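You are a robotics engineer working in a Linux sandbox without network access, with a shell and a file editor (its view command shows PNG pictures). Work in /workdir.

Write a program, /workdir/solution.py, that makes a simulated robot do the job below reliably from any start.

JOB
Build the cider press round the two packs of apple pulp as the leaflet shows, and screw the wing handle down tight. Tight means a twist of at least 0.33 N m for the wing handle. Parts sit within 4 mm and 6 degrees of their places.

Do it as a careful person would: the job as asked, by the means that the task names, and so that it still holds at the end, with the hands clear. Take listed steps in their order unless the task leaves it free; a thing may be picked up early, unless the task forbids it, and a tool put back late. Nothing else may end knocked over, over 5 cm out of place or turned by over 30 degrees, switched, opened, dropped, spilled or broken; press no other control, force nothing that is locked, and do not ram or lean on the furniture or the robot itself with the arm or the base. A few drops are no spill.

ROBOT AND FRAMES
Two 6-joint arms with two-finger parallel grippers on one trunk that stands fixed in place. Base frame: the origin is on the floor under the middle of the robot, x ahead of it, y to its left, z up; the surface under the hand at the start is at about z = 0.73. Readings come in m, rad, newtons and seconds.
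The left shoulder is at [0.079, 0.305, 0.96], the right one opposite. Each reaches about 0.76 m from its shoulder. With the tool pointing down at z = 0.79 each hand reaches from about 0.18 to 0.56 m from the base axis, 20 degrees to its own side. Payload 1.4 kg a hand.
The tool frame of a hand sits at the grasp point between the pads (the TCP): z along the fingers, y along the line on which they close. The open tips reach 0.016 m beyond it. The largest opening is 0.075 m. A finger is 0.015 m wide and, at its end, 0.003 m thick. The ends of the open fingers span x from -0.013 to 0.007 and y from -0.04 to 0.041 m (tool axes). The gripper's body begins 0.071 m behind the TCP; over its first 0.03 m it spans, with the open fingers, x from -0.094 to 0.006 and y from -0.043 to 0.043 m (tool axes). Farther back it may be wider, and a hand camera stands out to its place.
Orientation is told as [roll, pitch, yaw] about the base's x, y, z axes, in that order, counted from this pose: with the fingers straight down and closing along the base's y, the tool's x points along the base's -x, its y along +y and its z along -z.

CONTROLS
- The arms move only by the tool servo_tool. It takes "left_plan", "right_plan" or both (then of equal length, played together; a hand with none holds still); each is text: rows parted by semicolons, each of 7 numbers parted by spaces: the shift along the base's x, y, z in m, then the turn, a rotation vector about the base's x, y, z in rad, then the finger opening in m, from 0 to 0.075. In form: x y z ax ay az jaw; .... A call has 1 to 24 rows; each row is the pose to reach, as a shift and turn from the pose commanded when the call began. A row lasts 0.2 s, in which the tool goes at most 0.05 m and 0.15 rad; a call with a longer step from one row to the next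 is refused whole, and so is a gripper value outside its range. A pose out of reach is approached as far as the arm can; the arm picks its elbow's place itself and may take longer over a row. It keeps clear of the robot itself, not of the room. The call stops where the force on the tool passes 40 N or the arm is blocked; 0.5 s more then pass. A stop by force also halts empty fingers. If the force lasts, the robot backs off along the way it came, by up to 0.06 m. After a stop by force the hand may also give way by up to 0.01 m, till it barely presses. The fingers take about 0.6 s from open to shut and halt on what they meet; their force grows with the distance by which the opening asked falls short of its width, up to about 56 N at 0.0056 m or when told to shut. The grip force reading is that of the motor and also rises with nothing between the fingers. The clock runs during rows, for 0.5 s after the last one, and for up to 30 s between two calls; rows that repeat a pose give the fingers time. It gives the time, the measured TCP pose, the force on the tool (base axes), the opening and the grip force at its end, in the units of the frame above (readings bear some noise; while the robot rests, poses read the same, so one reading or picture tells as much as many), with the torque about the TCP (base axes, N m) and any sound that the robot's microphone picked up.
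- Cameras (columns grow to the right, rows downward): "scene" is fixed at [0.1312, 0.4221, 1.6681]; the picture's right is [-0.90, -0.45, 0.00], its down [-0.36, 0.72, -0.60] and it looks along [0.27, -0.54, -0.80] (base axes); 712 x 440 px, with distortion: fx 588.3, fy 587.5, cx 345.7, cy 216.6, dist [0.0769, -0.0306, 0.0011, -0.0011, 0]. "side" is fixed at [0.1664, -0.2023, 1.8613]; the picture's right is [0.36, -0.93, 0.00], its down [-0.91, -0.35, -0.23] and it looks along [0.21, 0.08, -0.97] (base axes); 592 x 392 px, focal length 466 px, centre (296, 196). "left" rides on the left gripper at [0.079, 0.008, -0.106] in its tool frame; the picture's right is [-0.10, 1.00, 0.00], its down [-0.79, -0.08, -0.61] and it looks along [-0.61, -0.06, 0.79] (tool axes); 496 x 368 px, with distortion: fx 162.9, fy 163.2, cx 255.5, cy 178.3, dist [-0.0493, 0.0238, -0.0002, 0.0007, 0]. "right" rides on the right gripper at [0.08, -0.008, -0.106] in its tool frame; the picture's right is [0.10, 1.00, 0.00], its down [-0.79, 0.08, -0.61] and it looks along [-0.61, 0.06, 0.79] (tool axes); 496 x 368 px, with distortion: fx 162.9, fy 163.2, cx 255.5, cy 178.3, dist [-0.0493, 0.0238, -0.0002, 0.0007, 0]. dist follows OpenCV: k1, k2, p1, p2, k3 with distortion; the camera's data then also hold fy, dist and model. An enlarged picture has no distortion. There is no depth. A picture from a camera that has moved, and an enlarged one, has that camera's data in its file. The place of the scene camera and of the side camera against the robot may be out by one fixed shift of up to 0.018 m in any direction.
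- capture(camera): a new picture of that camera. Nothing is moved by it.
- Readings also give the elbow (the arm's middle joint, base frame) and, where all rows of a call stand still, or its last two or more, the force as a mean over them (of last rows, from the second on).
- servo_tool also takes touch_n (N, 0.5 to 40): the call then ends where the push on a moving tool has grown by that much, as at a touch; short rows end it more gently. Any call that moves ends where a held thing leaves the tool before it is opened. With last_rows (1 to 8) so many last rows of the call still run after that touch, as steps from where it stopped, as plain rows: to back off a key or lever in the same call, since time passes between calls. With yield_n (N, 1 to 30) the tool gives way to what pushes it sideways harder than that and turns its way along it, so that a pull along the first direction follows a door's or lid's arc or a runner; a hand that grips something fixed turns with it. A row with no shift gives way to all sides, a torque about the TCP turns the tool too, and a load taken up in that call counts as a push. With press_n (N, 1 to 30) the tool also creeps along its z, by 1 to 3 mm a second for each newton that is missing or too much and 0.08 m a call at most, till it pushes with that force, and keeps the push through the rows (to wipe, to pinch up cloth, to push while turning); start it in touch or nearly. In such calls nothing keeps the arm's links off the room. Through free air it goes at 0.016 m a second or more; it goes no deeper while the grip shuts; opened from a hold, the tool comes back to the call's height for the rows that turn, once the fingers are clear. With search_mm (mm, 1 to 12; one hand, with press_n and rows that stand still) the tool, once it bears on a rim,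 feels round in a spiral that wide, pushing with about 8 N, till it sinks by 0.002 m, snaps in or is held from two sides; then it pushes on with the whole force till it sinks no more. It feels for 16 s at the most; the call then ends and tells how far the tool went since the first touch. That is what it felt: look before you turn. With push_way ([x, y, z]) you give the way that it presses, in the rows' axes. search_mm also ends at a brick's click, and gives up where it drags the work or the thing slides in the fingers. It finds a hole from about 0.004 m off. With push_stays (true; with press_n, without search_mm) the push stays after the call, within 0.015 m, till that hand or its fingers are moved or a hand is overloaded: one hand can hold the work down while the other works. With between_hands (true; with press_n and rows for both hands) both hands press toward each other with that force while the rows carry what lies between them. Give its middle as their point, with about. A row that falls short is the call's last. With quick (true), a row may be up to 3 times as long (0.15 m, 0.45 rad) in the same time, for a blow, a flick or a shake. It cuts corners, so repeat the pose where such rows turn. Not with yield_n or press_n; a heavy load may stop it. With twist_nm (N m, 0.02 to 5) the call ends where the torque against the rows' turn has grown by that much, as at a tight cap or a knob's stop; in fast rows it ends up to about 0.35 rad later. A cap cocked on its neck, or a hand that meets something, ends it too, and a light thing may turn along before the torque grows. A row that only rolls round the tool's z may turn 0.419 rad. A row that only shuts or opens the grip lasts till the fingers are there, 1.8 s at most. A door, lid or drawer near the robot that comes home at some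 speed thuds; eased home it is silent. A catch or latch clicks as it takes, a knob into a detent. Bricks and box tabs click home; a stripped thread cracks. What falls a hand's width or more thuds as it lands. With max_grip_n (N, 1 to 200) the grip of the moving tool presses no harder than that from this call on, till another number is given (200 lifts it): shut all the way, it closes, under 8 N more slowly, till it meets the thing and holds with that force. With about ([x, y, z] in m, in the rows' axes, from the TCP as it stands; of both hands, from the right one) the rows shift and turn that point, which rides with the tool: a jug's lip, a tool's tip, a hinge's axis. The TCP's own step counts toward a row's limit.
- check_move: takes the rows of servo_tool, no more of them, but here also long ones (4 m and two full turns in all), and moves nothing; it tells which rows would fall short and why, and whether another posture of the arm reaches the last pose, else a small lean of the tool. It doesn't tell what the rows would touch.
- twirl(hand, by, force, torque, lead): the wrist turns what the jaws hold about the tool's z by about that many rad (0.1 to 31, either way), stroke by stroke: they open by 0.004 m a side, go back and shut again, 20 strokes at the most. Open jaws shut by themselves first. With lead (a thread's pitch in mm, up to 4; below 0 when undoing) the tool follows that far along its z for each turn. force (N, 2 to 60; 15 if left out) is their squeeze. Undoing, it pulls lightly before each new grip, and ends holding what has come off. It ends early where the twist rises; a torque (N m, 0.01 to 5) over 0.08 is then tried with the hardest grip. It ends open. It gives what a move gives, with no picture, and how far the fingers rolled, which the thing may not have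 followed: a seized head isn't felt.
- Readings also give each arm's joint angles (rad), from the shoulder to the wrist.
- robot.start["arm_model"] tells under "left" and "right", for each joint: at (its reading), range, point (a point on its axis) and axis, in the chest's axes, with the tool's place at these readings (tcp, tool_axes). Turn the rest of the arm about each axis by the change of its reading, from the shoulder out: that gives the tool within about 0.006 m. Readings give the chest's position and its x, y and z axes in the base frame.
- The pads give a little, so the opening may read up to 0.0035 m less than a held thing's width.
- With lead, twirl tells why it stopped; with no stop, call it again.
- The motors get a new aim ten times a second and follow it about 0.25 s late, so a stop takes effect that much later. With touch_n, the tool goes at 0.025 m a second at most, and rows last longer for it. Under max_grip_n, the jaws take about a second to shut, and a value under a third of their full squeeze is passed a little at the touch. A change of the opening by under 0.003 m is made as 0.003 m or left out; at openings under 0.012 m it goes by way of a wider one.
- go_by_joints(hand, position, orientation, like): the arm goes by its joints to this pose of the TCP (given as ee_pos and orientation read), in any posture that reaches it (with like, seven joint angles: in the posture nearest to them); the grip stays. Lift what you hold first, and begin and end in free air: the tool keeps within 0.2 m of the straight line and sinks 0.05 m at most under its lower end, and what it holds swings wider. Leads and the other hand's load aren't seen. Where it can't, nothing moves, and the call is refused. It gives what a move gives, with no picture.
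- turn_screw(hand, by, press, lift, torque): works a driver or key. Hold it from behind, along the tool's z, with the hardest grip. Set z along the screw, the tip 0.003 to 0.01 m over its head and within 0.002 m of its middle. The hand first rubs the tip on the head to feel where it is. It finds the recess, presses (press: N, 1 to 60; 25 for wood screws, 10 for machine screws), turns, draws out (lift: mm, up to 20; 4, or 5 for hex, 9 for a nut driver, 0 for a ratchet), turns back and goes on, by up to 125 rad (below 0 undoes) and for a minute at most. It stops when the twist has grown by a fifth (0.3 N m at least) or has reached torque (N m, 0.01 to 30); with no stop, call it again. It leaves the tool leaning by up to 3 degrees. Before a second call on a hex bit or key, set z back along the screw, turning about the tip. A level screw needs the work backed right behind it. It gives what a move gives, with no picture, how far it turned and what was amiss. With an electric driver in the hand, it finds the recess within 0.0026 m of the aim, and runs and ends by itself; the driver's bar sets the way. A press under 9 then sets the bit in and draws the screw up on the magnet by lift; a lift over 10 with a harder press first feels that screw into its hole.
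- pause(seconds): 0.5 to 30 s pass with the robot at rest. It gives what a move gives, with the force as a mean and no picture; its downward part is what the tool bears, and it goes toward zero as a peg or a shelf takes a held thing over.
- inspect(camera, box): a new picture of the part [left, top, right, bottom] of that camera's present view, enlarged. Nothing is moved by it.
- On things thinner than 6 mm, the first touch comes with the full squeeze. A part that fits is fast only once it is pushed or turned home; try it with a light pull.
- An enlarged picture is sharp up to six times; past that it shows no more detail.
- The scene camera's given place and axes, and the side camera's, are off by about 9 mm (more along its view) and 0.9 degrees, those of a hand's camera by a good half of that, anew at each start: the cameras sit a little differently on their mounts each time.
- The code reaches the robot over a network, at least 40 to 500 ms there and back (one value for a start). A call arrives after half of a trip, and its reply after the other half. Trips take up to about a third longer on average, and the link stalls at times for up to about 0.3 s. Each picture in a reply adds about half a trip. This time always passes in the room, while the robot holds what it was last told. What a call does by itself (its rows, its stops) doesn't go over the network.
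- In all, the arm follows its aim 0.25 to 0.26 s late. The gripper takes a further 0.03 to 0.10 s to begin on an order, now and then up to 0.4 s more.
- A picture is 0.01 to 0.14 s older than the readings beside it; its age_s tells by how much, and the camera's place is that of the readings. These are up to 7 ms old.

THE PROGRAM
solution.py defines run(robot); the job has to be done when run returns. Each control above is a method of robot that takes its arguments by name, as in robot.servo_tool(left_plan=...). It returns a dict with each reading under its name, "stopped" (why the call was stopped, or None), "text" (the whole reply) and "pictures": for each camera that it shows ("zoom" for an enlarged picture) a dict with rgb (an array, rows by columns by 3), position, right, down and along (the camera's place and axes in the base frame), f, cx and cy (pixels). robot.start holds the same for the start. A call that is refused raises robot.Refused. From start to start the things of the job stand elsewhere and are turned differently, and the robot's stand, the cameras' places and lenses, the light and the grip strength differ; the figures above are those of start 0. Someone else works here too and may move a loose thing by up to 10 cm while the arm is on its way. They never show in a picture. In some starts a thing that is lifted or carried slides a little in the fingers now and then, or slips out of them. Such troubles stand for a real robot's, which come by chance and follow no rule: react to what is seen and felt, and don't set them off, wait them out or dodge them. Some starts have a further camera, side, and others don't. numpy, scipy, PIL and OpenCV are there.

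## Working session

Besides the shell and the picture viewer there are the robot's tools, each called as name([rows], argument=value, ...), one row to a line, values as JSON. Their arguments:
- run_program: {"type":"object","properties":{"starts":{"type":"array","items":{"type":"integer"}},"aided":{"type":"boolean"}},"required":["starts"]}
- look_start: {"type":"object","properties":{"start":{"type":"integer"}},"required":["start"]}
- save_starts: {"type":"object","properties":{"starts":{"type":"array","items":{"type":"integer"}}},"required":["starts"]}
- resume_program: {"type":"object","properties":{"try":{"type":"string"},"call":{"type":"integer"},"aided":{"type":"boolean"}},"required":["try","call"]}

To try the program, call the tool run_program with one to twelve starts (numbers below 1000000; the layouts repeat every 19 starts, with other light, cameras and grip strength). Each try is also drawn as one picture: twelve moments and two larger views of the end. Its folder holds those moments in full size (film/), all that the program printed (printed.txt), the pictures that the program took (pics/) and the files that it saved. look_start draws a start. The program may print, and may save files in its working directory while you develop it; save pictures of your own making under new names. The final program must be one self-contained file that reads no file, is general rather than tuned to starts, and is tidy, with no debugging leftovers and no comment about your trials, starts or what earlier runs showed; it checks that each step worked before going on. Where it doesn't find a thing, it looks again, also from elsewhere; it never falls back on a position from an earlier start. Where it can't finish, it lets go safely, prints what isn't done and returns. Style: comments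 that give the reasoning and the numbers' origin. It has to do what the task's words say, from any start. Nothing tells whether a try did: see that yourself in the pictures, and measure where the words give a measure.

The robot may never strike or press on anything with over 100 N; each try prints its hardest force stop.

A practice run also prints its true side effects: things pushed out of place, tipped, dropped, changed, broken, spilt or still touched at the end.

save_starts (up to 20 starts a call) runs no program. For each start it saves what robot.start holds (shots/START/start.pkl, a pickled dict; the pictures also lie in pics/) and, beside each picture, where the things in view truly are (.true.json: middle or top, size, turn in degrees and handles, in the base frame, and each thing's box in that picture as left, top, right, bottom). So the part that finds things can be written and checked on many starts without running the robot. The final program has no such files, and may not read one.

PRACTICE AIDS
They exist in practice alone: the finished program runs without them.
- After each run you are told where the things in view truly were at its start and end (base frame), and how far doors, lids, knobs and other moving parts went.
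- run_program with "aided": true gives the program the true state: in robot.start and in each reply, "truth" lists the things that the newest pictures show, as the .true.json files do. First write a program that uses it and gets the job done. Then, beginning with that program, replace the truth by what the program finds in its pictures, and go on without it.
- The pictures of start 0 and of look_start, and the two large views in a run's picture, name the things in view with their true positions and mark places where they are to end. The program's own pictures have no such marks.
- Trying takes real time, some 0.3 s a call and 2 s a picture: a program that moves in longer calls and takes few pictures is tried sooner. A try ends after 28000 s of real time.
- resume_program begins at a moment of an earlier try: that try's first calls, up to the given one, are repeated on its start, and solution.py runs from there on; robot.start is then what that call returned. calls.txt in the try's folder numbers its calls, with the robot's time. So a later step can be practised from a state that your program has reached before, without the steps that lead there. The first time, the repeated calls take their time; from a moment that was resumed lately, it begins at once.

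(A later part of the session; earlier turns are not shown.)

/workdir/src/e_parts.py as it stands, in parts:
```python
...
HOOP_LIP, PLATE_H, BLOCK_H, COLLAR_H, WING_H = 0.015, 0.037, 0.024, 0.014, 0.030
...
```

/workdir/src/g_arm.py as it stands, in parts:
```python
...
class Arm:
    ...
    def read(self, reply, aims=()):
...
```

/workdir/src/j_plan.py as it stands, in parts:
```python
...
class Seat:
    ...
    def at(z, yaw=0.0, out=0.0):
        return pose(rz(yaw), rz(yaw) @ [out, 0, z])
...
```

```bash
cd /workdir && cat src/h_sight.py src/i_cell.py
```

```text
# --------------------------------------------------------------------- sight
class Camera(Frame):
    """A camera, fixed or on an arm. The task gives 9 mm and 0.9 degrees for the former, half for the latter."""

    def __init__(self, belief, name, picture, arm=None):
        self.name, self.lens = name, View(picture)
        if arm:
            super().__init__(belief, arm, inv(arm.reading) @ self.lens.given, spread6(4, 0.6))
        else:
            super().__init__(belief, None, self.lens.given, spread6([10, 10, 14], 0.9))

    def box_round(self, pts):
        """The part of the picture that holds the points, enlarged six times at the most; None if out of view."""
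        pts = apply(inv(self.T), pts)
        px = self.lens.project(pts[pts[:, 2] > 0.02])
        size = np.array([self.lens.width, self.lens.height], float)
        if not self.lens.inside(px).any():
            return None
        low, high = np.clip(px.min(0), 0, size), np.clip(px.max(0), 0, size)
        half = size / 2 * min(1, max(1 / 6, 1.12 * ((high - low) / size).max()))
        middle = np.clip((low + high) / 2, half, size - half)
        return [int(round(v)) for v in np.r_[middle - half, middle + half]]


class Shot(Frame):
    """A picture with the place that its camera had, which later findings still refine."""

    def __init__(self, camera, picture, robot_then):
        super().__init__(camera.belief, camera, np.eye(4), np.zeros(6))
        self.attach(None)
        self.name, self.view, self.robot_then = camera.name, View(picture), robot_then


class Outline:
    """The edge samples of a shape at pose X (camera frame) that neither it nor `screens` hide."""

    def __init__(self, lens, shape, X, screens=(), most=500):
        self.lens = lens
        points, tangents, stretch, sharp = shape.outline(inv(X)[:3, 3])
        pick = np.linspace(0, len(points) - 1, min(len(points), 2 * most)).astype(int)
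        self.points, self.tangents = points[pick], tangents[pick]
        ends = apply(X, sharp[pick])
        ranges = np.linalg.norm(ends, axis=1)
        px, _, length = self.place(X)
        keep = lens.inside(px) & (ends[:, 2] > 0.02) & (length * ranges > 0.25 * lens.focal[0])
        for k, (screen, T) in enumerate([(shape, X), *screens]):
            if keep.any():
                rays = (ends[keep] / ranges[keep, None]) @ T[:3, :3]
                keep[keep] = screen.depth(inv(T)[:3, 3], rays, 0.0006) > ranges[keep] - (0.003 if k else 0.0012)
        self.points, self.tangents = self.points[keep], self.tangents[keep]
        self.count = int(keep.sum())
        self.scale = lens.focal[0] / np.maximum(ends[keep, 2], 0.02)
        _, index, members = np.unique(stretch[pick][keep], return_inverse=True, return_counts=True)
        # A stretch of edge counts as one measurement, and a short one as less.
        self.share = 1 / np.maximum(members[index], 4)

    def place(self, X):
        """Pixels and normals of the samples at pose X, and how many pixels a metre along the edge makes."""
        px = self.lens.project(apply(X, self.points))
        along = (self.lens.project(apply(X, self.points + 1e-4 * self.tangents)) - px) / 1e-4
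        length = np.linalg.norm(along, axis=1) + 1e-9
        return px, along[:, ::-1] * [-1, 1] / length[:, None], length

    def motion(self, X):
        """How the pixels move with a twist of the shape: [sample, 2, 6]."""
        px = self.lens.project(apply(X, self.points))
        moved = np.array([nudged(X, 1e-6 * twist) for twist in np.eye(6)])
        return np.moveaxis(self.lens.project(apply(moved, self.points)) - px, 0, 2) / 1e-6

    def error(self, rough):
        """Spread (px) of a stretch about the model, for a shape that is true to `rough` m."""
        return np.hypot(0.45, rough * self.scale)

    def promise(self, X, rough):
        """The information on the pose that a picture is likely to give, if half of the edges show."""
        J = np.einsum("nij,ni->nj", self.motion(X), self.place(X)[1])
        return J.T @ (J * (0.5 * self.share / self.error(rough) ** 2)[:, None])


class Fit:
    """The pose of an outline that suits a picture best, from a start and held by a prior at X0."""

    def __init__(self, view, outline, X0, prior, rough, start, gates):
        firmness, error = np.linalg.inv(prior), outline.error(rough)
        X = nudged(X0, start)
        for gate in (*gates, 0, 0):
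            gate = np.hypot(gate, np.hypot(0.9, error))
            px, normals, _ = outline.place(X)
            offsets, strengths = view.edges_near(px, normals, int(2.5 * gate.max() + 1))
            strengths = strengths * np.exp(-0.5 * (offsets / gate[:, None]) ** 2)
            best = np.arange(outline.count), strengths.argmax(1)
            miss, match = offsets[best], strengths[best]
            J = np.einsum("nij,ni->nj", outline.motion(X), normals)
            weights = match * outline.share / (gate ** 2 - 0.9 ** 2)
            self.pose, self.info, self.pull = X, J.T @ (J * weights[:, None]), J.T @ (weights * miss)
            away = twist_of(inv(X0) @ X)
            X = nudged(X, np.linalg.solve(self.info + firmness, self.pull - firmness @ away))
        self.stretches = outline.share.sum()
        self.quality = float(match @ outline.share / self.stretches)
        self.surprise = float(away @ firmness @ away)
        self.merit = 3 * self.quality * min(self.stretches, 40) - self.surprise / 2


def match(view, outline, X0, prior, rough):
    """Fit an outline to a picture; where the prior leaves it more than a few pixels, try many starts."""
    px, normals, _ = outline.place(X0)
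    motion = outline.motion(X0)
    across = np.einsum("nij,ni->nj", motion, normals)
    reach = math.sqrt(np.einsum("ni,ij,nj->n", across, prior, across).mean())
    fits = [Fit(view, outline, X0, prior, rough, np.zeros(6), [min(reach, 5), min(reach / 2, 2)])]
    if reach > 2:
        rng = np.random.default_rng(1)
        root = np.linalg.cholesky(prior)
        few = rng.permutation(outline.count)[:160]
        draws = 1.3 * rng.normal(size=(int(min(4000, 300 * reach)), 6))
        blur = min(8, 2 + int(reach / 4))
        while True:
            moved = px[few] + np.einsum("nij,hj->hni", motion[few] @ root, draws)
            scores = view.edge_score(moved, normals[few], blur).mean(1) - 0.002 * (draws ** 2).sum(1)
            draws = draws[np.argsort(-scores)[:25]]
            if blur <= 1:
                break
            draws = np.vstack([draws, np.repeat(draws, 30, 0) + rng.normal(size=(750, 6)) * min(0.5, blur / reach)])
            blur = int(blur / 1.5)
        tried = [np.zeros(6)]
        for twist in draws @ root.T:
            if len(tried) < 5 and all(np.abs(across @ (twist - other)).mean() > 1.5 for other in tried):
                tried.append(twist)
                fits.append(Fit(view, outline, X0, prior, rough, twist, [3, 2, 1]))
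    return max(fits, key=lambda fit: fit.merit)


# ------------------------------------------------------------- the workplace
class Thing(Frame):
    def __init__(self, belief, kind, parent, local, spread):
        super().__init__(belief, parent, local, spread)
        self.kind, self.shape, self.name = kind, kind.shape, kind.name
        self.fitted = False


class Cell:
    """The robot, its cameras and the things before it, as far as they are known."""

    def __init__(self, robot):
        self.robot, self.belief, self.kinds = robot, Belief(), part_kinds()
        self.arms = {hand: Arm(robot, self.belief, hand) for hand in SIDE}
        self.cameras = {name: Camera(self.belief, name, picture, self.arms.get(name))
                        for name, picture in robot.start["pictures"].items()}
        self.things, self.pan = [], None
        # The table, and the plate and post of the robot's own stand.
        self.fixtures = [(box_shape(0.2, 1.2, -1.2, 1.2, 0.6, TABLE_Z, step=0.5), np.eye(4)),
                         (box_shape(-0.2, 0.168, -0.428, 0.428, 0.8, 0.883, step=0.02), np.eye(4)),
                         (box_shape(-0.17, -0.07, -0.05, 0.05, 0.875, 1.7, step=0.03), np.eye(4))]

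    def add(self, kind, parent, local, spread):
        self.things.append(Thing(self.belief, self.kinds[kind], parent, local, spread))
        return self.things[-1]

    def forget(self, thing):
        self.things.remove(thing)
        self.belief.retire(thing)

    def other(self, arm):
        return next(a for a in self.arms.values() if a is not arm)

    def screens(self, camera, but=None):
        """All that may hide something from a camera or in a shot, in its frame."""
        bodies = [(t.shape, t.T) for t in self.things if t is not but and not isinstance(t.parent, Arm)]
        bodies += camera.robot_then if isinstance(camera, Shot) else self.robot_before(camera)
        to_camera = inv(camera.T)
        return [(shape, to_camera @ T) for shape, T, *owner in bodies + self.fixtures[1:3] if owner != [but]]

    def robot_before(self, camera):
        """The arms and what they hold, but for the camera's own housing."""
        bodies = [(arm.held.shape, arm.held.T, arm.held) for arm in self.arms.values() if arm.held]
        for arm in self.arms.values():
            bodies += [body for body in arm.bodies() if not (arm is camera.parent and body[0] is STALK)]
        return bodies

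    def hidden(self, camera, pts):
        """Which of the points the arms hide from a camera, or hid in a shot."""
        rays = pts - camera.T[:3, 3]
        ranges = np.linalg.norm(rays, axis=1)
        bodies = camera.robot_then if isinstance(camera, Shot) else self.robot_before(camera)
        depths = [shape.depth(apply(inv(T), camera.T[:3, 3]), rays / ranges[:, None] @ T[:3, :3]) for shape, T, *_ in bodies]
        return np.min(depths, 0) < ranges

    def shoot(self, camera, pts=None):
        """Take a picture, enlarged round the points if there are any; None if they are out of view."""
        if pts is None:
            reply = self.robot.capture(camera=camera.name)
        elif box := camera.box_round(pts):
            reply = self.robot.inspect(camera=camera.name, box=box)
        else:
            return None
        return Shot(camera, next(iter(reply["pictures"].values())), self.robot_before(camera))

    def try_fit(self, shot, thing):
        """Fit a thing to a shot; None if too little of it would be in view."""
        X, screens = inv(shot.T) @ thing.T, self.screens(shot, thing)
        outline = Outline(shot.view, thing.shape, X, screens)
        if outline.share.sum() < 3:
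            return None
        prior = self.belief.spread(thing, shot) + np.diag(spread6(0.3, 0.1) ** 2)
        fit = match(shot.view, outline, X, prior, thing.kind.rough)
        if np.abs(apply(fit.pose, thing.shape.corners) - apply(X, thing.shape.corners)).max() > 0.006:
            # So far from where it was expected, other edges of it are in view.
            outline = Outline(shot.view, thing.shape, fit.pose, screens)
            if outline.share.sum() >= 3:
                fit = Fit(shot.view, outline, X, prior, thing.kind.rough, twist_of(inv(X) @ fit.pose), [3, 2, 1])
        fit.good = fit.quality > (0.5 if thing.name == "pan" else 0.4) and fit.surprise < 40
        return fit

    def track(self, shot, thing):
        """Fit a thing to a shot, and take the result in if it is good."""
        fit = self.try_fit(shot, thing)
        if fit and fit.good:
            self.take_in(fit, thing, shot)
        return fit

    def take_in(self, fit, frame, camera):
        # However many edges agree, lens and model leave about 0.1 mm and 0.05 degrees.
        soften = np.linalg.inv(np.eye(6) + fit.info @ np.diag(spread6(0.1, 0.05) ** 2))
        self.belief.fuse(frame, camera, fit.pose, soften @ fit.info, soften @ fit.pull)

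    def look(self, camera, things, pts=None):
        """Take a picture round `pts` (or round the things) and track the things in turn."""
        shot = self.shoot(camera, np.vstack([apply(t.T, t.shape.points) for t in things]) if pts is None else pts)
        if shot is None:
            return {}
        fits = {thing: self.track(shot, thing) for thing in things}
        self.belief.retire(shot)
        return {thing: fit for thing, fit in fits.items() if fit}

    def measure(self, thing, base, point, enough, most=3, also=()):
        """Look from the cameras that tell most, till `point` of a thing is known against `base` to `enough` (m).

        Returns the fits of the thing.
        """
        near = apply(base.T, base.shape.points) if isinstance(base, Thing) else np.zeros((0, 3))
        near = near[np.linalg.norm(near - apply(thing.T, point), axis=1) < 0.07]
        pts = np.vstack([apply(thing.T, thing.shape.points), near])
        things = [t for t in (base, *also, thing) if isinstance(t, Thing)]
        cameras, fits = list(self.cameras.values()), []

        def doubt(cov):
            H = adjoint(pose(None, -point)) @ self.belief.relation(thing, base)
            spread = H @ cov @ H.T
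            return math.sqrt(np.trace(spread[:3, :3]) + 0.025 ** 2 * np.trace(spread[3:, 3:]))

        def promise(camera):
            box, cov = camera.box_round(pts), self.belief.cov
            for t in things if box else ():
                X = inv(camera.T) @ t.T
                outline = Outline(camera.lens.enlarged(box), t.shape, X, self.screens(camera, t), 150)
                if outline.share.sum() >= 3:
                    H, info = self.belief.relation(t, camera), outline.promise(X, t.kind.rough)
                    PH = cov @ H.T
                    cov = cov - PH @ np.linalg.solve(np.eye(6) + info @ H @ PH, info) @ PH.T
            return doubt(cov)

        while cameras and len(fits) < most:
            now, outlook = doubt(self.belief.cov), [promise(camera) for camera in cameras]
            if any(fit.good for fit in fits) and (now < enough or min(outlook) > 0.88 * now):
                break
            fit = self.look(cameras.pop(int(np.argmin(outlook))), things, pts).get(thing)
            fits += [fit] if fit else []
        return fits

    def find_fingers(self, arm):
        """A hand's camera sits some millimetres off its given place: measure that on the fingers."""
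        camera, jaws = self.cameras[arm.hand], finger_shape([1, -1], arm.opening)
        shot = self.shoot(camera, apply(arm.T, jaws.edges[jaws.edges[:, 14] < 2, :3]))
        self.belief.retire(shot)
        X = inv(camera.T) @ arm.T
        prior = self.belief.spread(arm, camera) + np.diag(spread6(0.3, 0.1) ** 2)
        fit = match(shot.view, Outline(shot.view, jaws, X), X, prior, 0.0004)
        if fit.quality > 0.45:
            self.take_in(fit, arm, camera)
        return fit.quality > 0.45

    def obstacles(self, arm=None, skip=()):
        """What `arm` must keep clear of; with no arm, all that stays where it is."""
        bodies = [(t.shape, t.T) for t in self.things if t not in skip and not isinstance(t.parent, Arm)]
        if arm:
            other = self.other(arm)
            bodies += other.bodies() + ([(other.held.shape, other.held.T)] if other.held else [])
        return bodies + self.fixtures
```

```bash
cd /workdir && cat src/j_plan.py; cat exp/e6.py exp/dev.py exp/ckpt.py mk.sh
```

```text
# ------------------------------------------------------------------ planning
class Seat:
    """Where a part belongs, as a pose in the pan's frame.

    `entry` is the height over that pose at which the part meets what guides it,
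    and `drops` are the heights from which it may be let go.
    """

    def __init__(self, kind, local, entry, drops):
        self.kind, self.local, self.entry, self.drops = kind, local, entry, drops


def seats():
    """The leaflet's steps 2 to 8. Heights follow from stacking the parts on the pan's floor."""
    def at(z, yaw=0.0, out=0.0):
        return pose(rz(yaw), rz(yaw) @ [out, 0, z])
    walls, plates = SLOT_TOP - PAN_FLOOR, PAN_FLOOR + PACK_H
    block = plates + PLATE_H
    collar = block + BLOCK_H
    wing = collar + COLLAR_H
    hoop = PAN_FLOOR + STAVE[2] - 0.0157
    return ([Seat("pack", at(PAN_FLOOR, a), walls, [0.001, 0.005]) for a in (0, math.pi)]
            + [Seat("stave", at(PAN_FLOOR, a * DEG, SLOT_R), walls, [0.001, 0.005, 0.009])
               for a in (22.5, -22.5, -67.5, 67.5, -112.5, 112.5, -157.5, 157.5)]
            + [Seat("hoop", at(hoop), 0.0157, [0.001, 0.005])]
            + [Seat("plate", at(plates, a), hoop + 0.0187 - plates, [0.001, 0.006, 0.012]) for a in (0, math.pi)]
            + [Seat("block", at(block), SPINDLE_TOP - block, [0.001, 0.008, 0.016]),
               Seat("collar", at(collar), SPINDLE_TOP - collar, [0.001, 0.008, 0.016]),
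               Seat("wing", at(SPINDLE_TOP - 0.003), 0.003, [0.0])])


def shortfall(arm, stages, obstacles):
    """The cost, for each candidate, of passing through `stages`; infinite where it can't.

    A stage is the tool's poses, the fingers' openings and the shape and poses of
    a load, or None. Poses near a joint's limit or near an obstacle cost more.
    """
    solved = [arm.solve(tools) for tools, _, _ in stages]
    reserve = np.min([r for _, r in solved], 0)
    gaps = np.where(reserve > 0.04, 0.008, 0.0)
    for (tools, openings, load), (q, _) in zip(stages, solved):
        rows = np.nonzero(gaps > 0.0008)[0]
        if len(rows):
            bodies = arm.bodies(q[rows], openings[rows], tools[rows]) + ([(load[0], load[1][rows])] if load else [])
            gaps[rows] = np.minimum(gaps[rows], room(bodies, obstacles, 0.008))
    cost = 1.5 * np.maximum(1 - reserve / 0.35, 0) ** 2 + 1.5 * (1 - gaps / 0.008) ** 2
    return np.where(gaps > 0.0008, cost, np.inf)


def ways_off(tools):
    """The shifts by which open fingers may come and go: along themselves, or from above."""
    return [-0.05 * tools[..., :3, 2], np.broadcast_to(0.045 * UP, tools[..., :3, 2].shape)]


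class Choice:
    """For each grip, the cheapest of the ways that were offered."""

    def __init__(self, n):
        self.cost, self.ways = np.full(n, np.inf), [None] * n

    def offer(self, rows, costs, way):
        for k in np.nonzero(costs < self.cost[rows])[0]:
            self.cost[rows[k]], self.ways[rows[k]] = costs[k], way(k)


def pickups(cell, arm, thing, rows):
    """How the grips `rows` of a thing could be taken where it is: (grip in its frame, opening, way off)."""
    kind, choice = thing.kind, Choice(len(thing.kind.tools))
    obstacles = cell.obstacles(skip=[thing])
    for turn in kind.turns:
        for spare, extra in ((0.024, 0), (0.012, 0.3), (0.007, 0.8)):
            for way in (0, 1):
                todo = rows[choice.cost[rows] > extra + 0.2 * way]
                grips = turn @ kind.tools[todo]
                tools, openings = thing.T @ grips, np.minimum(kind.widths[todo] + spare, 0.075)
                off = ways_off(tools)[way]
                stages = [(shifted(tools, s * off), openings, None) for s in (0, 0.3, 0.6, 1)]
                stages.append((shifted(tools, 0.04 * UP), kind.widths[todo], None))
                costs = shortfall(arm, stages, obstacles) + extra + 0.2 * way
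                for stage in stages[1:4]:
                    good = np.nonzero(np.isfinite(costs))[0]
                    if len(good):
                        gaps = room(hand_bodies(stage[0][good], openings[good]), [(thing.shape, thing.T)], 0.002)
                        costs[good[gaps < 0.001]] = np.inf
                choice.offer(todo, costs, lambda k: (grips[k], openings[k], off[k]))
    return choice


def placings(cell, arm, thing, seat, grips, widths):
    """How a thing held by each of `grips` could be seated: (its pose in the pan, drop, opening, way off)."""
    choice, obstacles = Choice(len(grips)), cell.obstacles(skip=[thing])
    for turn in thing.kind.turns:
        goal = cell.pan.T @ seat.local @ turn
        above = shifted(goal @ grips, (seat.entry + 0.008) * UP)
        rows = np.nonzero(np.isfinite(shortfall(arm, [(above, widths, None)], obstacles)))[0]
        for drop in seat.drops:
            for spare, extra in ((0.016, 0), (0.009, 0.2), (0.005, 0.6)):
                for way in (0, 1):
                    extras = extra + 0.2 * way + 60 * drop
                    todo = rows[choice.cost[rows] > extras]
                    tools, openings = shifted(goal @ grips[todo], drop * UP), np.minimum(widths[todo] + spare, 0.075)
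                    off = ways_off(tools)[way]
                    stages = [(shifted(tools, s * off), openings, None) for s in (0, 0.3, 0.6, 1)]
                    stages += [(shifted(tools, seat.entry / 2 * UP), widths[todo], None), (above[todo], widths[todo], None)]
                    costs = shortfall(arm, stages, obstacles) + extras
                    for stage in stages[1:4]:
                        good = np.nonzero(np.isfinite(costs))[0]
                        if len(good):
                            gaps = room(hand_bodies(stage[0][good], openings[good]), [(thing.shape, goal)], 0.002)
                            costs[good[gaps < 0.0005]] = np.inf
                    choice.offer(todo, costs, lambda k: (seat.local @ turn, drop, openings[k], off[k]))
    return choice


LEVERS = np.array([0.5, 0.5, 0.4, 0.28, 0.22, 0.14])    # how far the hand moves, at most, for a rad of each joint


def route(cell, arm, goal):
    """A path of joint angles to `goal` that keeps 14 mm from everything, or what its ends allow; None if none is found.

    It is the shortest way over a roadmap whose legs are only checked when they are wanted.
    """
    obstacles, rng = cell.obstacles(arm), np.random.default_rng(2)

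    def gaps(q):
        return arm.room(q, arm.opening, obstacles, 0.015, arm.held and (arm.held.shape, arm.held.local))

    def length(i, j):
        return norm((nodes[i] - nodes[j]) * LEVERS)

    def clear(i, j):
        s = np.linspace(0, 1, 2 + int(length(i, j) / 0.008))
        need = np.full(len(s), 0.014)
        for end, k, away in ((0, i, s), (1, j, 1 - s)):
            if k == end:
                need = np.minimum(need, end_gaps[end] - 0.0015 + 0.06 * away * length(i, j))
        q = nodes[i] + np.outer(s, nodes[j] - nodes[i])
        return all((gaps(q[k::3]) >= need[k::3]).all() for k in range(min(3, len(s))))

    nodes = [arm.q, goal]
    end_gaps, checked = gaps(np.array(nodes)), {}
    lifted = np.array([shifted(arm.tool_at(q), shift) for q in nodes for shift in
                       [(-back, 0, up) for up in (0.02, 0.05, 0.085, 0.125) for back in (0, 0.04)]])
    q, reserve = arm.solve(lifted)
    nodes += list(q[reserve > 0.02])
    for scatter in (0.0, 0.15, 0.3, 0.5, 0.5):
        if scatter:
            pairs = np.array(nodes)[rng.integers(len(nodes), size=(2, 60))]
            q = pairs[0] + rng.random((60, 1)) * (pairs[1] - pairs[0]) + scatter * rng.normal(size=(60, 6))
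            q = q[arm.solve(arm.tool_at(q))[1] > 0.1]
            q = q[np.abs(arm.solve(arm.tool_at(q))[0] - q).max(1) < 1e-6]
            nodes += list(q[gaps(q) >= 0.014][:20]) if len(q) else []
        for _ in range(80):
            queue, reached, path = [(0.0, [0])], set(), None
            while queue and path is None:
                cost, way = heapq.heappop(queue)
                if way[-1] == 1:
                    path = way
                elif way[-1] not in reached:
                    reached.add(way[-1])
                    for k in set(range(len(nodes))) - reached:
                        if checked.get((way[-1], k), True):
                            heapq.heappush(queue, (cost + length(way[-1], k) + 0.01, way + [k]))
            if path is None:
                break
            for leg in zip(path, path[1:]):
                if leg not in checked:
                    checked[leg] = clear(*leg)
                if not checked[leg]:
                    break
            else:
                return [nodes[i] + s * (nodes[j] - nodes[i]) for i, j in zip(path, path[1:])
                        for s in np.linspace(0, 1, 2 + int(length(i, j) / 0.02))[1:]]
    return None


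def travel(cell, arm, T):
    """Take the tool to the pose T, round whatever is in the way."""
    q, reserve = arm.solve(T)
    path = route(cell, arm, q) if reserve > 0 else None
    if path is None:
        raise Trouble(f"no free way for the {arm.hand} arm")
    arm.follow(path)


def good_postures(arm, merit):
    """Joint angles with the hand well over the table, best first by merit(q, frames); drawn at random and refined."""
    rng = np.random.default_rng(3)
    low, high = np.array([-1.3, -1.0, -1.0, -2.0, -1.15, -1.8]), np.array([1.3, 1.4, 1.2, -0.2, 1.15, 1.8])
    q, kept, merits = rng.uniform(low, high, (20000, 6)), np.zeros((0, 6)), np.zeros(0)
    for scatter in (0.2, 0.1, 0):
        frames = arm.stand @ links(arm.hand, q)
        back, reserve = arm.solve(frames[:, 6])
        up = (frames[:, 6, 2, 3] > TABLE_Z + 0.13) & (frames[:, 6, 0, 3] > 0.1)
        up &= (reserve > 0.12) & (np.abs(back - q).max(1) < 1e-6)
        kept, merits = np.vstack([kept, q[up]]), np.r_[merits, merit(q[up], frames[up])]
        best = np.argsort(-merits)[:1500]
        kept, merits = kept[best], merits[best]
        q = np.clip(np.repeat(kept[:150], 20, 0) + scatter * rng.normal(size=(3000, 6)), low, high)
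    return kept


def take_posture(cell, arm, postures, shun=()):
    """Go to the first of the postures that has room, also from the bodies in `shun`, and a way to it."""
    for batch in np.array_split(postures, 30):
        roomy = arm.room(batch, 0.075, cell.obstacles(arm) + list(shun), 0.035) >= 0.035
        for q in batch[roomy][:2]:
            if path := route(cell, arm, q):
                return arm.follow(path)
    raise Trouble(f"no free place for the {arm.hand} arm")


def sight(camera, frames, pts):
    """For each posture, how finely a hand's camera sees level ground at the points (0: not at all), and its places."""
    eyes = frames[:, 6] @ camera.local
    rays = pts - eyes[:, None, :3, 3]
    in_tool, ranges = rays @ frames[:, 6, :3, :3], np.linalg.norm(rays, axis=2)
    # As the camera sees them, the fingers begin 30 degrees off the tool's z.
    free = camera.lens.inside(camera.lens.project(rays @ eyes[:, :3, :3]), 8) & (-in_tool[..., 0] < 0.55 * in_tool[..., 2])
    steep = np.maximum(-rays[..., 2] / ranges, 0)
    near = max(0.18, 0.6 * norm(np.ptp(pts, axis=0)))
    return free * np.sqrt(steep * near / np.maximum(ranges, near)), eyes[:, :3, 3]


def shadow(cell, frames, pts):
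    """For each posture, the share of the fixed cameras' rays to the points that the arm cuts."""
    joints = frames[..., :3, 3][:, [1, 2, 3, 5, 6]]
    knots = np.concatenate([joints, (joints[:, 1:] + joints[:, :-1]) / 2], 1)
    cut = []
    for eye in [camera.T[:3, 3] for camera in cell.cameras.values() if camera.parent is None]:
        rays = (pts - eye) / np.linalg.norm(pts - eye, axis=1, keepdims=True)
        aside = ((knots - eye) ** 2).sum(2)[..., None] - ((knots - eye) @ rays.T) ** 2
        cut.append((aside.min(1) < 0.08 ** 2).mean(1))
    return np.mean(cut, 0)


def vantage(cell, arm, pts, before):
    """Take a hand's camera to where it sees the points well, in another way than in the postures `before`."""
    def merit(q, frames):
        seen, eyes = sight(cell.cameras[arm.hand], frames, pts)
        merits = seen.mean(1) * (seen > 0).mean(1)
        for old in [arm.q] + before[-6:]:
            eye = (arm.tool_at(old) @ cell.cameras[arm.hand].local)[:3, 3]
            merits *= 1 - np.exp(-((eyes - eye) ** 2).sum(1) / 0.16 ** 2 - ((q - old) ** 2).sum(1) / 3.0 ** 2)
        return merits

    take_posture(cell, arm, good_postures(arm, merit))
    before.append(arm.q)


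def park(cell, arm, pts, shun=()):
    """Get an arm out of the way of the work at the points and of the fixed cameras, with its own camera on them."""
    middle = pts.mean(0)

    def merit(q, frames):
        hand = frames[:, 5:, :3, 3]
        away = np.linalg.norm((hand - middle)[..., :2], axis=2).min(1)
        aside = (SIDE[arm.hand] * (hand[..., 1] - middle[1])).min(1)
        near = np.maximum(0.3 - away, 0) + np.maximum(0.25 - aside, 0)
        return sight(cell.cameras[arm.hand], frames, pts)[0].mean(1) - 2 * shadow(cell, frames, pts) - 10 * near

    take_posture(cell, arm, good_postures(arm, merit), shun)
def report(c,s):
    t=[t for t in true_things(s) if 'pan' in t['name']][0]; tr=true_things(s)
    d=gap(pose(rz((t['yaw']+90)*DEG),[*t['centre'][:2],0.73])@pose(None,[0.0125,0,0]),c.pan.T); out=[]
    for t in c.things:
        p=apply(t.T,t.shape.middle); cand=[u for u in tr if NAMES.get(u['name'])==t.name]
        if cand:
            u=min(cand,key=lambda u:norm(np.array(u['centre'])+d[0]-p)); e=1000*norm((np.array(u['centre'])+d[0]-p)[:2]); ey=wrap(yaw_of(t.T)/DEG-u['yaw']-90,180)
            if e>4.5 or abs(tilt_of(t.T)/DEG-u['tilt'])>5 or (abs(ey)>4 and t.name!='collar' and u['tilt']<45): out.append('%s d%.0f y%d t%d/%d'%(t.name,e,ey,tilt_of(t.T)/DEG,u['tilt']))
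        elif t.name=='wing': out.append('wing %s t%d'%(np.round(p,2),tilt_of(t.T)/DEG))
    print('pan off',mm(d[0]),REC.n,'calls',' | '.join(out))
def main(robot,s):
    c=Cell(robot); sc=Scout(c)
    _id=Scout.identify
    def identify(self,shots,wanted,*a):
        if wanted==PARTS and not os.path.exists('shots.pkl'): save('shots.pkl',(c,shots),c)
        if wanted==PARTS and 'replay' in os.getcwd(): sys.exit()
        r=_id(self,shots,wanted,*a); log('identify',len(shots),wanted,[(t.name,round(float(t.score),2)) for t in r[0]],np.round(r[1][:3],3).tolist()); return r
    Scout.identify=identify; _ex=Scout.examine
    def examine(self,*a):
        t=Cell.track; Cell.track=_track
        try: return _ex(self,*a)
        finally: Cell.track=t
    Scout.examine=examine

    sc.set_out(); report(c,s)
    save('scene.pkl',(c,sc),c)
import pickle, os, time, sys, traceback, io
np.set_printoptions(precision=4,suppress=True,linewidth=200)
_LOG=open('log.txt','w')
def log(*a):
    print('%3d'%REC.n,*a,file=_LOG,flush=True)
def mm(v): return np.round(np.asarray(v)*1000,1)
def dg(v): return np.round(np.asarray(v)/DEG,2)
class Rec:
    def __init__(s,robot):
        s.r=robot; s.start=robot.start; s.Refused=robot.Refused; s.n=0; s.f=open('rec.pkl','wb'); s.dump('start',{},robot.start); s.last=robot.start; s.truth=robot.start.get('truth')
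    def dump(s,name,k,r):
        r=dict(r); r['pictures']={c:{**p,'rgb':cv2.imencode('.png',p['rgb'])[1]} for c,p in r.get('pictures',{}).items()}
        pickle.dump((name,k,r),s.f); s.f.flush()
    def __getattr__(s,name):
        def f(**k):
            r=getattr(s.r,name)(**k); s.n+=1; s.dump(name,k,r); s.truth=r.get('truth',s.truth)
            extra=[l for l in r['text'].split('\n') if l and not l.startswith(('left_','right_','time_s','chest','picture','left joints allow','right joints allow'))]
            if name not in('capture','inspect','check_move'):
                s.last=r
                if r['stopped'] or extra: log('   >>',name,r['stopped'],extra)
            return r
        return f
# ---- checkpoints: the whole object graph, with code objects and shapes by name
exec(open('/workdir/exp/ckpt.py').read())
# ---- overlays
_OV={}
def _flush():
    os.makedirs('ov',exist_ok=True)
    for n,im in list(_OV.items()):
        cv2.imwrite('ov/%04d.jpg'%n,im,[1,85])
    _OV.clear()
_shoot=Cell.shoot
def shoot(self,camera,pts=None):
    _flush(); s=_shoot(self,camera,pts)
    if s: s.n=REC.n; _canvas(s)
    return s
def _canvas(s):
    if s.n not in _OV:
        im=cv2.imread('ov/%04d.jpg'%s.n) if os.path.exists('ov/%04d.jpg'%s.n) else None
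        if im is None:
            im=cv2.resize(s.view.rgb[:,:,::-1],None,fx=744/s.view.width,fy=744/s.view.width,interpolation=cv2.INTER_CUBIC); cv2.putText(im,'%d %s'%(s.n,s.name),(3,18),0,0.6,(0,255,255),2)
        _OV[s.n]=im
    return _OV[s.n]
Cell.shoot=shoot
_match=match
def match(view,outline,X0,prior,rough):
    fit=_match(view,outline,X0,prior,rough); fit.X0=X0; fit.px=outline.place(fit.pose)[0]; return fit
_track=Cell.track
def track(self,shot,thing,*a,**k):
    fit=_track(self,shot,thing,*a,**k)
    if fit:
        t=twist_of(inv(fit.X0)@fit.pose); log('  see',shot.n,shot.name,thing.name,'q%.2f n%.0f s%.0f'%(fit.quality,fit.stretches,fit.surprise),mm(t[:3]),dg(t[3:]),'' if fit.good else 'BAD')
        im=_canvas(shot)
        for p in (fit.px+.5)*744/shot.view.width-.5: cv2.circle(im,(int(p[0]*16),int(p[1]*16)),10,(0,255,0) if fit.good else (255,0,255),-1,cv2.LINE_AA,4)
    return fit
Cell.track=track
NAMES={'oak stave':'stave','pack of apple pulp':'pack','half round plate':'plate','basket hoop':'hoop','bridge block':'block','thrust collar':'collar'}
def true_things(s):
    import json,glob
    d={}
    for f in glob.glob(f'/workdir/shots/{s%19}/pics/*.true.json'):
        for t in json.load(open(f))['things']: d[(t['name'],tuple(t['centre']))]=t
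    return list(d.values())
def run(robot):
    global REC
    REC=Rec(robot); s=int(os.getcwd().split('start')[-1].split('_')[0])
    try: main(REC,s)
    except Exception:
        log(traceback.format_exc()); print(traceback.format_exc()[-600:])
    _flush()
import pickle,copyreg,zlib
def _mine(c): return isinstance(c,type) and globals().get(c.__name__) is c and c.__module__==Arm.__module__
def _blank(c): return c.__new__(c)
def _view(d):
    v=View.__new__(View); v.__dict__.update(d); v.rgb=cv2.imdecode(v.rgb,1); v.colour=colour_of(v.rgb); return v
def _named(kinds):
    d={'cls:'+k:v for k,v in globals().items() if _mine(v)}
    d.update({'PALM':PALM,'SH':SHOULDER,'STALK':STALK,'F1':FINGERS[1],'F-1':FINGERS[-1],**{'L%d'%j:s for j,s in LIMBS}})
    for k,v in kinds.items(): d['kind:'+k]=v; d['shape:'+k]=v.shape
    d['kinds']=kinds; d['robot']=globals().get('REC'); return d
class _Call:
    def __init__(s,f): s.f=f
    def __call__(s,*a): return s.f(*a)
_CALLS={'blank':_Call(_blank),'view':_Call(_view)}
def save(name,obj,cell):
    ids={id(v):k for k,v in {**_named(cell.kinds),**_CALLS}.items() if v is not None}
    class P(pickle.Pickler):
        def persistent_id(s,o): return ids.get(id(o))
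        def reducer_override(s,o):
            if type(o) is View: return _CALLS['view'],({**o.__dict__,'fields':{},'colour':None,'rgb':cv2.imencode('.png',o.rgb)[1]},)
            if _mine(type(o)): return _CALLS['blank'],(type(o),),o.__dict__
            return NotImplemented
    with open(name,'wb') as f: P(f).dump(obj)
_KINDS=[]
def load(name):
    if not _KINDS: _KINDS.append(part_kinds())
    d={**_named(_KINDS[0]),**_CALLS}
    class U(pickle.Unpickler):
        def persistent_load(s,k): return d.get(k)
    return U(open(name,'rb')).load()
#!/bin/bash
# mk.sh exp/eX.py : development build ; mk.sh final : the real thing
cd /workdir
if [ "$1" = final ]; then cat src/*.py > solution.py; else cat src/*.py exp/dev.py "$@" > solution.py; fi
python3 -m py_compile solution.py
```

```bash
cd /workdir && cat src/k_find.py
```

```text
# ------------------------------------------------------------ finding things
def level_grid(low, high, step):
    """Points [row, column, 2] of a level plane; rows run along x and columns along y."""
    return np.stack(np.meshgrid(*(np.arange(a, b, step) for a, b in zip(low, high)), indexing="ij"), -1)


def patch(middle, half_x, half_y, height):
    """Points all through a box that stands on `middle`."""
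    steps = np.linspace(-1, 1, 4)
    return np.array(list(itertools.product(half_x * steps, half_y * steps, (0, height)))) + middle


def laid_flat(shot, image, grid, z):
    """What `image` (of the shot's size) shows at each point of a level plane, and where that is in view."""
    pts = apply(inv(shot.T), np.dstack([grid, np.full(grid.shape[:2], z)]))
    px = shot.view.project(pts)
    seen = shot.view.inside(px) & (pts[..., 2] > 0.05)
    return cv2.remap(image, px.astype(np.float32), None, cv2.INTER_LINEAR, borderMode=cv2.BORDER_REPLICATE), seen


def redness(rgb):
    """1 for the red paint, 0 for oak and all else."""
    c = rgb.astype(np.float32)
    return np.clip(((c[..., 0] - c[..., 1:].max(-1)) / (c[..., 0] + 20) - 0.42) / 0.12, 0, 1)


def resting(shape, up):
    """The pose of a shape on level ground at the origin, with its own direction `up` pointing up."""
    up = unit(up)
    R = rot(unit(np.cross(up, UP) + [1e-9, 0, 0]) * math.acos(up[2]))
    pts = shape.points @ R.T
    return pose(R, -np.r_[(R @ shape.middle)[:2], pts[:, 2].min()])


class Relief:
    """The level edges on which several shots agree, layer by layer over a piece of the table.

    An edge that lies in a layer falls on the same line from every camera; all others are scattered.
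    """

    STEP, LAYER = 0.0025, 0.003

    def __init__(self, cell, shots, low, high):
        self.shots, self.grid, self.layers = shots, level_grid(low, high, self.STEP), {}
        self.images = []
        for shot in shots:
            view = shot.view
            px = level_grid((4, 4), (view.height, view.width), 8)[..., ::-1]
            hidden = cell.hidden(shot, apply(shot.T, 1.5 * view.rays(px))).reshape(px.shape[:2])
            free = cv2.resize(cv2.erode(np.float32(~hidden), None), (view.width, view.height))
            self.images.append(np.dstack([view.colour, free]))

    def layer(self, k):
        if k not in self.layers:
            total, count = 0, 1.0
            for shot, image in zip(self.shots, self.images):
                flat, seen = laid_flat(shot, image, self.grid, TABLE_Z + k * self.LAYER)
                seen = np.float32(seen) * flat[..., 3]
                total, count = total + edge_field(flat[..., :3].copy()) * seen[..., None], count + seen
            self.layers[k] = cv2.split(cv2.GaussianBlur(total / count[..., None], (0, 0), 0.7))
        return self.layers[k]

    def search(self, shape, rests, span, count):
        """Scores and poses of the best `count` places for a shape in any of `rests`, turned by up to `span`."""
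        best, poses = np.full(self.grid.shape[:2], -1, np.float32), []
        which = np.zeros(best.shape, int)
        for rest in rests:
            eye = apply(inv(rest), [0, 0, 50])
            points, tangents, _, sharp = shape.outline(eye)
            ranges = np.linalg.norm(sharp - eye, axis=1)
            shown = shape.depth(eye, (sharp - eye) / ranges[:, None], 0.0006) > ranges - 0.0012
            points, tangents = apply(rest, points), tangents @ rest[:3, :3].T
            pick = np.nonzero(shown & (np.abs(tangents[:, 2]) < 0.6))[0]
            pick = pick[np.linspace(0, len(pick) - 1, min(len(pick), 90)).astype(int)]
            points, angles = points[pick], np.arctan2(tangents[pick, 1], tangents[pick, 0])
            layers = [self.layer(round((z - TABLE_Z) / self.LAYER)) for z in points[:, 2]]
            for yaw in np.linspace(0, span, math.ceil(span * np.linalg.norm(points[:, :2], axis=1).max() / 0.005), False):
                score = np.zeros_like(best)
                for (i, j), angle, layer in zip(np.round(points @ rz(-yaw)[:, :2] / self.STEP).astype(int), angles, layers):
                    here = np.s_[max(-i, 0):len(best) - max(i, 0), max(-j, 0):best.shape[1] - max(j, 0)]
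                    there = np.s_[max(i, 0):len(best) - max(-i, 0), max(j, 0):best.shape[1] - max(-j, 0)]
                    score[here] += math.cos(2 * (angle + yaw)) * layer[0][there] - math.sin(2 * (angle + yaw)) * layer[1][there]
                score /= len(points)
                which[score > best] = len(poses)
                best = np.maximum(best, score)
                poses.append(pose(rz(yaw)) @ rest)
        # The table begins no nearer than this.
        best[self.grid[..., 0] < 0.235] = -1
        found = []
        for _ in range(count):
            at = np.unravel_index(best.argmax(), best.shape)
            found.append((float(best[at]), shifted(poses[which[at]], [*self.grid[at], 0])))
            best[np.linalg.norm(self.grid - self.grid[at], axis=2) < 0.012] = -1
        return found


# How each kind may lie: its direction that points up, and the turn (degrees) after which it looks the same.
# A part that was set down on a board's edge leans by about 20 degrees, or has fallen over.
RESTS = {"board": [(UP, 180)], "hoop": [(UP, 180)], "plate": [(UP, 360), ((1, 0, 0), 360), ((0.5, 0, -1), 360)],
         "block": [(UP, 180), ((0, 1, 0), 180)], "stave": [(UP, 180), ((1, 0, 0), 180)],
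         "collar": [(UP, 1), ((0.4, 0, 1), 360)],
         "pack": [(UP, 360), ((1, 0, 0), 180), ((-1, 0, 0), 180)],
         "wing": [(UP, 180), ((0.4, 0, 1), 360), ((0, 0.3, 1), 360), ((1, 0, 0), 360), (-UP, 180)]}
LOOKALIKES = {"hoop": range(12, 180, 12), "pack": [90]}    # turns that only a close fit tells apart
PLACES = level_grid((0.15, -0.7), (0.95, 0.7), 0.005)
PARTS = 2 * ["pack"] + 8 * ["stave"] + ["hoop", "plate", "plate", "block", "collar", "wing"]


class Scout:
    """Finds the pan and the parts, and finds them again when they have been moved."""

    def __init__(self, cell):
        self.cell = cell
        self.before = {arm: [] for arm in cell.arms.values()}

    def red_disc(self, shot):
        """For each point of PLACES, how much a shot shows a red disc of the pan's size there."""
        r = np.linalg.norm(level_grid((-0.17, -0.17), (0.171, 0.171), 0.005), axis=2)
        disc, ring = r < 0.095, (r > 0.135) & (r < 0.17)
        red, seen = laid_flat(shot, redness(shot.view.rgb), PLACES, TABLE_Z + 0.04)
        return cv2.filter2D(red * seen, -1, np.float32(disc / disc.sum() - ring / ring.sum()))

    def bearing(self, shot, pan):
        """Take in the direction in which a shot shows the red disc, which is true to about 8 mm; returns if it did."""
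        score = self.red_disc(shot) * (np.linalg.norm(PLACES - pan.T[:2, 3], axis=2) < 0.12)
        if score.max() > 0.55:
            peak = np.r_[PLACES.reshape(-1, 2)[score.argmax()], TABLE_Z]
            ray = unit(peak - shot.T[:3, 3]) @ pan.T[:3, :3]
            info = block_diag(np.eye(3) - np.outer(ray, ray), np.zeros((3, 3))) / 0.008 ** 2
            self.cell.belief.fuse(pan, shot, inv(shot.T) @ pose(pan.T[:3, :3], peak), info)
        self.cell.belief.retire(shot)
        return score.max() > 0.55

    def find_pan(self):
        """The pan is the red disc on which the cameras agree; its spout and rib tell its turn."""
        cell = self.cell
        shots = [cell.shoot(camera) for camera in cell.cameras.values()]
        spot = PLACES.reshape(-1, 2)[cv2.GaussianBlur(sum(map(self.red_disc, shots)), (0, 0), 4).argmax()]
        pan = cell.add("pan", None, pose(None, [*spot, TABLE_Z]), spread6([40, 40, 0.5], [0.05, 0.05, 6]))
        cameras = [cell.cameras[shot.name] for shot in shots if self.bearing(shot, pan)]
        shots = [cell.shoot(camera, 1.15 * pan.shape.points + pan.T[:3, 3]) for camera in cameras]

        def merit(T):
            pan.local = T
            return sum(fit.merit for shot in shots if (fit := cell.try_fit(shot, pan)))

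        # The slots repeat every 45 degrees.
        for turns in ((-15, 0, 15), range(0, 360, 45)):
            pan.local = max([pan.local @ pose(rz(a * DEG)) for a in turns], key=merit)
        fits = [cell.track(shot, pan) for shot in shots]
        for shot in shots:
            cell.belief.retire(shot)
        if any(fit and fit.good for fit in fits):
            cell.pan = pan
        else:
            cell.forget(pan)
        return cell.pan is not None

    def set_out(self):
        """Calibrate arms and cameras, and find the pan, the boards and all the parts."""
        cell = self.cell
        # Till the things are known, the hands keep over the height of the tallest: first the spindle, then the staves.
        cell.fixtures.append((box_shape(0.25, 1.0, -0.9, 0.9, TABLE_Z, TABLE_Z + 0.21, step=0.1), np.eye(4)))
        middle = patch([0.5, 0, TABLE_Z], 0.12, 0.25, 0.05)
        for arm in cell.arms.values():
            park(cell, arm, middle)
            cell.find_fingers(arm)
        tries = 0
        while not self.find_pan():
            if (tries := tries + 1) > 2:
                raise Trouble("the pan is not to be seen")
            for arm in cell.arms.values():
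                vantage(cell, arm, middle, self.before[arm])
        cell.fixtures[-1] = box_shape(0.25, 1.0, -0.9, 0.9, TABLE_Z, TABLE_Z + 0.125, step=0.1), np.eye(4)
        place = pose(None, cell.pan.T[:3, 3] + [0.15, 0, 0])
        leaflet = cell.add("leaflet", None, place, spread6([20, 20, 1], [0.2, 1.5, 4]))
        for camera in cell.cameras.values():
            if camera.parent is None:
                cell.look(camera, [leaflet])
        self.find(["board", "board"] + PARTS)
        del cell.fixtures[-1]
        staves = np.mean([t.T[:3, 3] for t in cell.things if t.name == "stave"], 0)
        board, turn = min(((t, turn) for t in cell.things if t.name == "board" for turn in t.kind.turns),
                          key=lambda one: norm(apply(one[0].T @ one[1], cell.kinds["rails"].shape.middle) - staves))
        cell.add("rails", board, turn, spread6(0.5, 0.1))

    def views(self, arm, pts, count):
        """Shots of the points from new places of a hand's camera, and from the fixed cameras while nothing hides them."""
        cell, shots, own = self.cell, [], self.cell.cameras[arm.hand]
        fixed = [camera for camera in cell.cameras.values() if camera.parent is None]
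        for k in range(count + 1):
            if k < count:
                vantage(cell, arm, pts, self.before[arm])
                # The pan is a mark for where the camera is.
                if all(fit.good for fit in cell.look(own, [cell.pan]).values()):
                    shots.append(cell.shoot(own, pts))
            elif fixed:
                park(cell, arm, pts)
            for camera in list(fixed):
                if k == count or cell.hidden(camera, pts).mean() < 0.04:
                    shots.append(cell.shoot(camera, pts))
                    fixed.remove(camera)
        return [shot for shot in shots if shot]

    def survey(self):
        """Shots of the table on both sides of the pan."""
        cell, shots, middle = self.cell, [], self.cell.pan.T[:3, 3]
        for hand, arm in cell.arms.items():
            camera, pts = cell.cameras[hand], patch(middle, 0.15, 0.15, 0.15)
            # Two postures round the pan calibrate the arm roughly; at first its camera may be out by 0.1 rad.
            for _ in range(2):
                vantage(cell, arm, pts, self.before[arm])
                if len(self.before[arm]) == 1:
                    self.bearing(cell.shoot(camera), cell.pan)
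                cell.look(camera, [cell.pan])
            side = patch(middle + [-0.04, 0.32 * SIDE[hand], 0], 0.22, 0.19, 0.08)
            shots += self.views(arm, side, 4)
            park(cell, arm, pts)
        return shots

    def find(self, wanted, spot=None):
        """Find things of the wanted kinds, round `spot` or anywhere, looking from ever new places; returns them."""
        cell, shots, found, wanted, visited = self.cell, [], [], list(wanted), []
        low, high = (None, None) if spot is None else (spot[:2] - 0.2, spot[:2] + 0.2)
        for attempt, enough in enumerate((0.72, 0.72, 0.7, 0.68, 0.66, 0.64)):
            if spot is None:
                low, high = (0.17, cell.pan.T[1, 3] - 0.6), cell.pan.T[:2, 3] + [0.25, 0.65]
                shots += self.survey()
            else:
                arm, half = cell.arms["left" if spot[1] > 0 else "right"], 0.08 if attempt else 0.15
                shots += self.views(arm, patch([*spot[:2], TABLE_Z], half, half, 0.1), 2)
                visited.append(spot)
            doubts = []
            for group in ([name for name in wanted if (name == "board") == first] for first in (True, False)):
                if group:
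                    things, spots = self.identify(shots, group, low, high, enough)
                    found, doubts = found + things, doubts + spots
                    for thing in things:
                        wanted.remove(thing.name)
            if not wanted:
                break
            fresh = [p for p in doubts if all(norm(p - old) > 0.04 for old in visited)]
            spot = fresh[0] if fresh and attempt != 2 else None
        for shot in shots:
            cell.belief.retire(shot)
        if wanted:
            raise Trouble("not to be seen: " + ", ".join(wanted))
        return found

    def examine(self, name, T, shots):
        """Add a thing at about the pose T and fit it to the shots; returns it and how well its edges show."""
        cell = self.cell
        thing = cell.add(name, None, T, np.zeros(6))
        lean = 0.1 if name == "board" else 0.25 / thing.shape.radius
        thing.loosen(spread6([3, 3, min(3, 5 * lean)], [lean, lean, 5]), pose(None, apply(T, thing.shape.middle)))
        finest = sorted(shots, key=lambda shot: norm(shot.T[:3, 3] - T[:3, 3]) / shot.view.focal[0])
        fits = [fit for shot in finest if (fit := cell.track(shot, thing))]
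        return thing, sum(fit.quality * fit.stretches for fit in fits) / (10 + sum(fit.stretches for fit in fits))

    def overlaps(self, name, T, depth):
        """Whether a thing at T would lie in the pan, or reach into a thing that is known."""
        shape = self.cell.kinds[name].shape
        return norm((apply(T, shape.middle) - self.cell.pan.T[:3, 3])[:2]) < 0.12 or any(clearance(shape, T, t.shape, t.T, 0.001)[0] < -depth
                   or (t.name == name and norm(apply(T, shape.middle) - apply(t.T, shape.middle)) < 0.4 * shape.radius)
                   for t in self.cell.things)

    def identify(self, shots, wanted, low, high, enough):
        """Add those of the `wanted` kinds that the shots show between two corners with a score of `enough`.

        The right kind in the right place scores 0.7 to 1, wood grain and shadows under 0.65. Each
        thing found sharpens what is known of the cameras, so the search is repeated for the rest.
        Returns the things, and the places of the best candidates that fell short.
        """
        cell, relief, tries, found, doubts = self.cell, Relief(self.cell, shots, low, high), [], [], []
        for name in dict.fromkeys(wanted):
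            shape, count, hits = cell.kinds[name].shape, wanted.count(name), []
            for up, span in RESTS[name]:
                rests = [shifted(resting(shape, up), [0, 0, TABLE_Z + z]) for z in (0, BOARD)[:1 + (name != "board")]]
                best = relief.search(shape, rests, span * DEG, count + 25)
                best = list(itertools.islice((hit for hit in best if not self.overlaps(name, hit[1], 0.011)), count + 3))
                hits += best + [(score, turned(T, a * DEG * UP, apply(T, shape.middle)))
                                for score, T in best[:count] for a in LOOKALIKES.get(name, ())]
            for score, T in hits:
                with cell.belief.trial():
                    thing, quality = self.examine(name, T, shots)
                    # Standing staves hide each other, any two long edges pass for a lying one, and packs are lumpy.
                    bias = {"stave": 0.14 if T[2, 2] > 0.5 else -0.08, "pack": 0.04}.get(name, 0)
                    tries.append((score + quality + bias, name, thing.T))
                    cell.things.remove(thing)
        wanted = list(wanted)
        for score, name, T in sorted(tries, key=lambda one: -one[0]):
            if name in wanted and not self.overlaps(name, T, 0.006):
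                if score >= enough:
                    found.append(self.examine(name, T, shots)[0])
                    found[-1].score = score
                    wanted.remove(name)
                else:
                    doubts.append(apply(T, cell.kinds[name].shape.middle))
        if found and wanted:
            more, doubts = self.identify(shots, wanted, low, high, enough)
            found += more
        return found, doubts
```

```bash
cd /workdir && python3 - <<'E'
import re
p='src/k_find.py'; s=open(p).read()
s=s.replace('''        lean = 0.1 if name == "board" else 0.25 / thing.shape.radius
''','''        lean = {"board": 0.1, "stave": 1.0}.get(name, 0.25 / thing.shape.radius)
''')
open(p,'w').write(s)
p='src/j_plan.py'; s=open(p).read()
s=s.replace("STAVE[2] - 0.0157","STAVE[2] - HOOP_LIP").replace('at(hoop), 0.0157,','at(hoop), HOOP_LIP,').replace("hoop + 0.0187","hoop + 0.018")
open(p,'w').write(s)
E
./mk.sh exp/e6.py; du -sh runs; df -h /workdir | tail -1
```

```text
921M	runs
/dev/vda        252G  2.7G   79G   4% /
```

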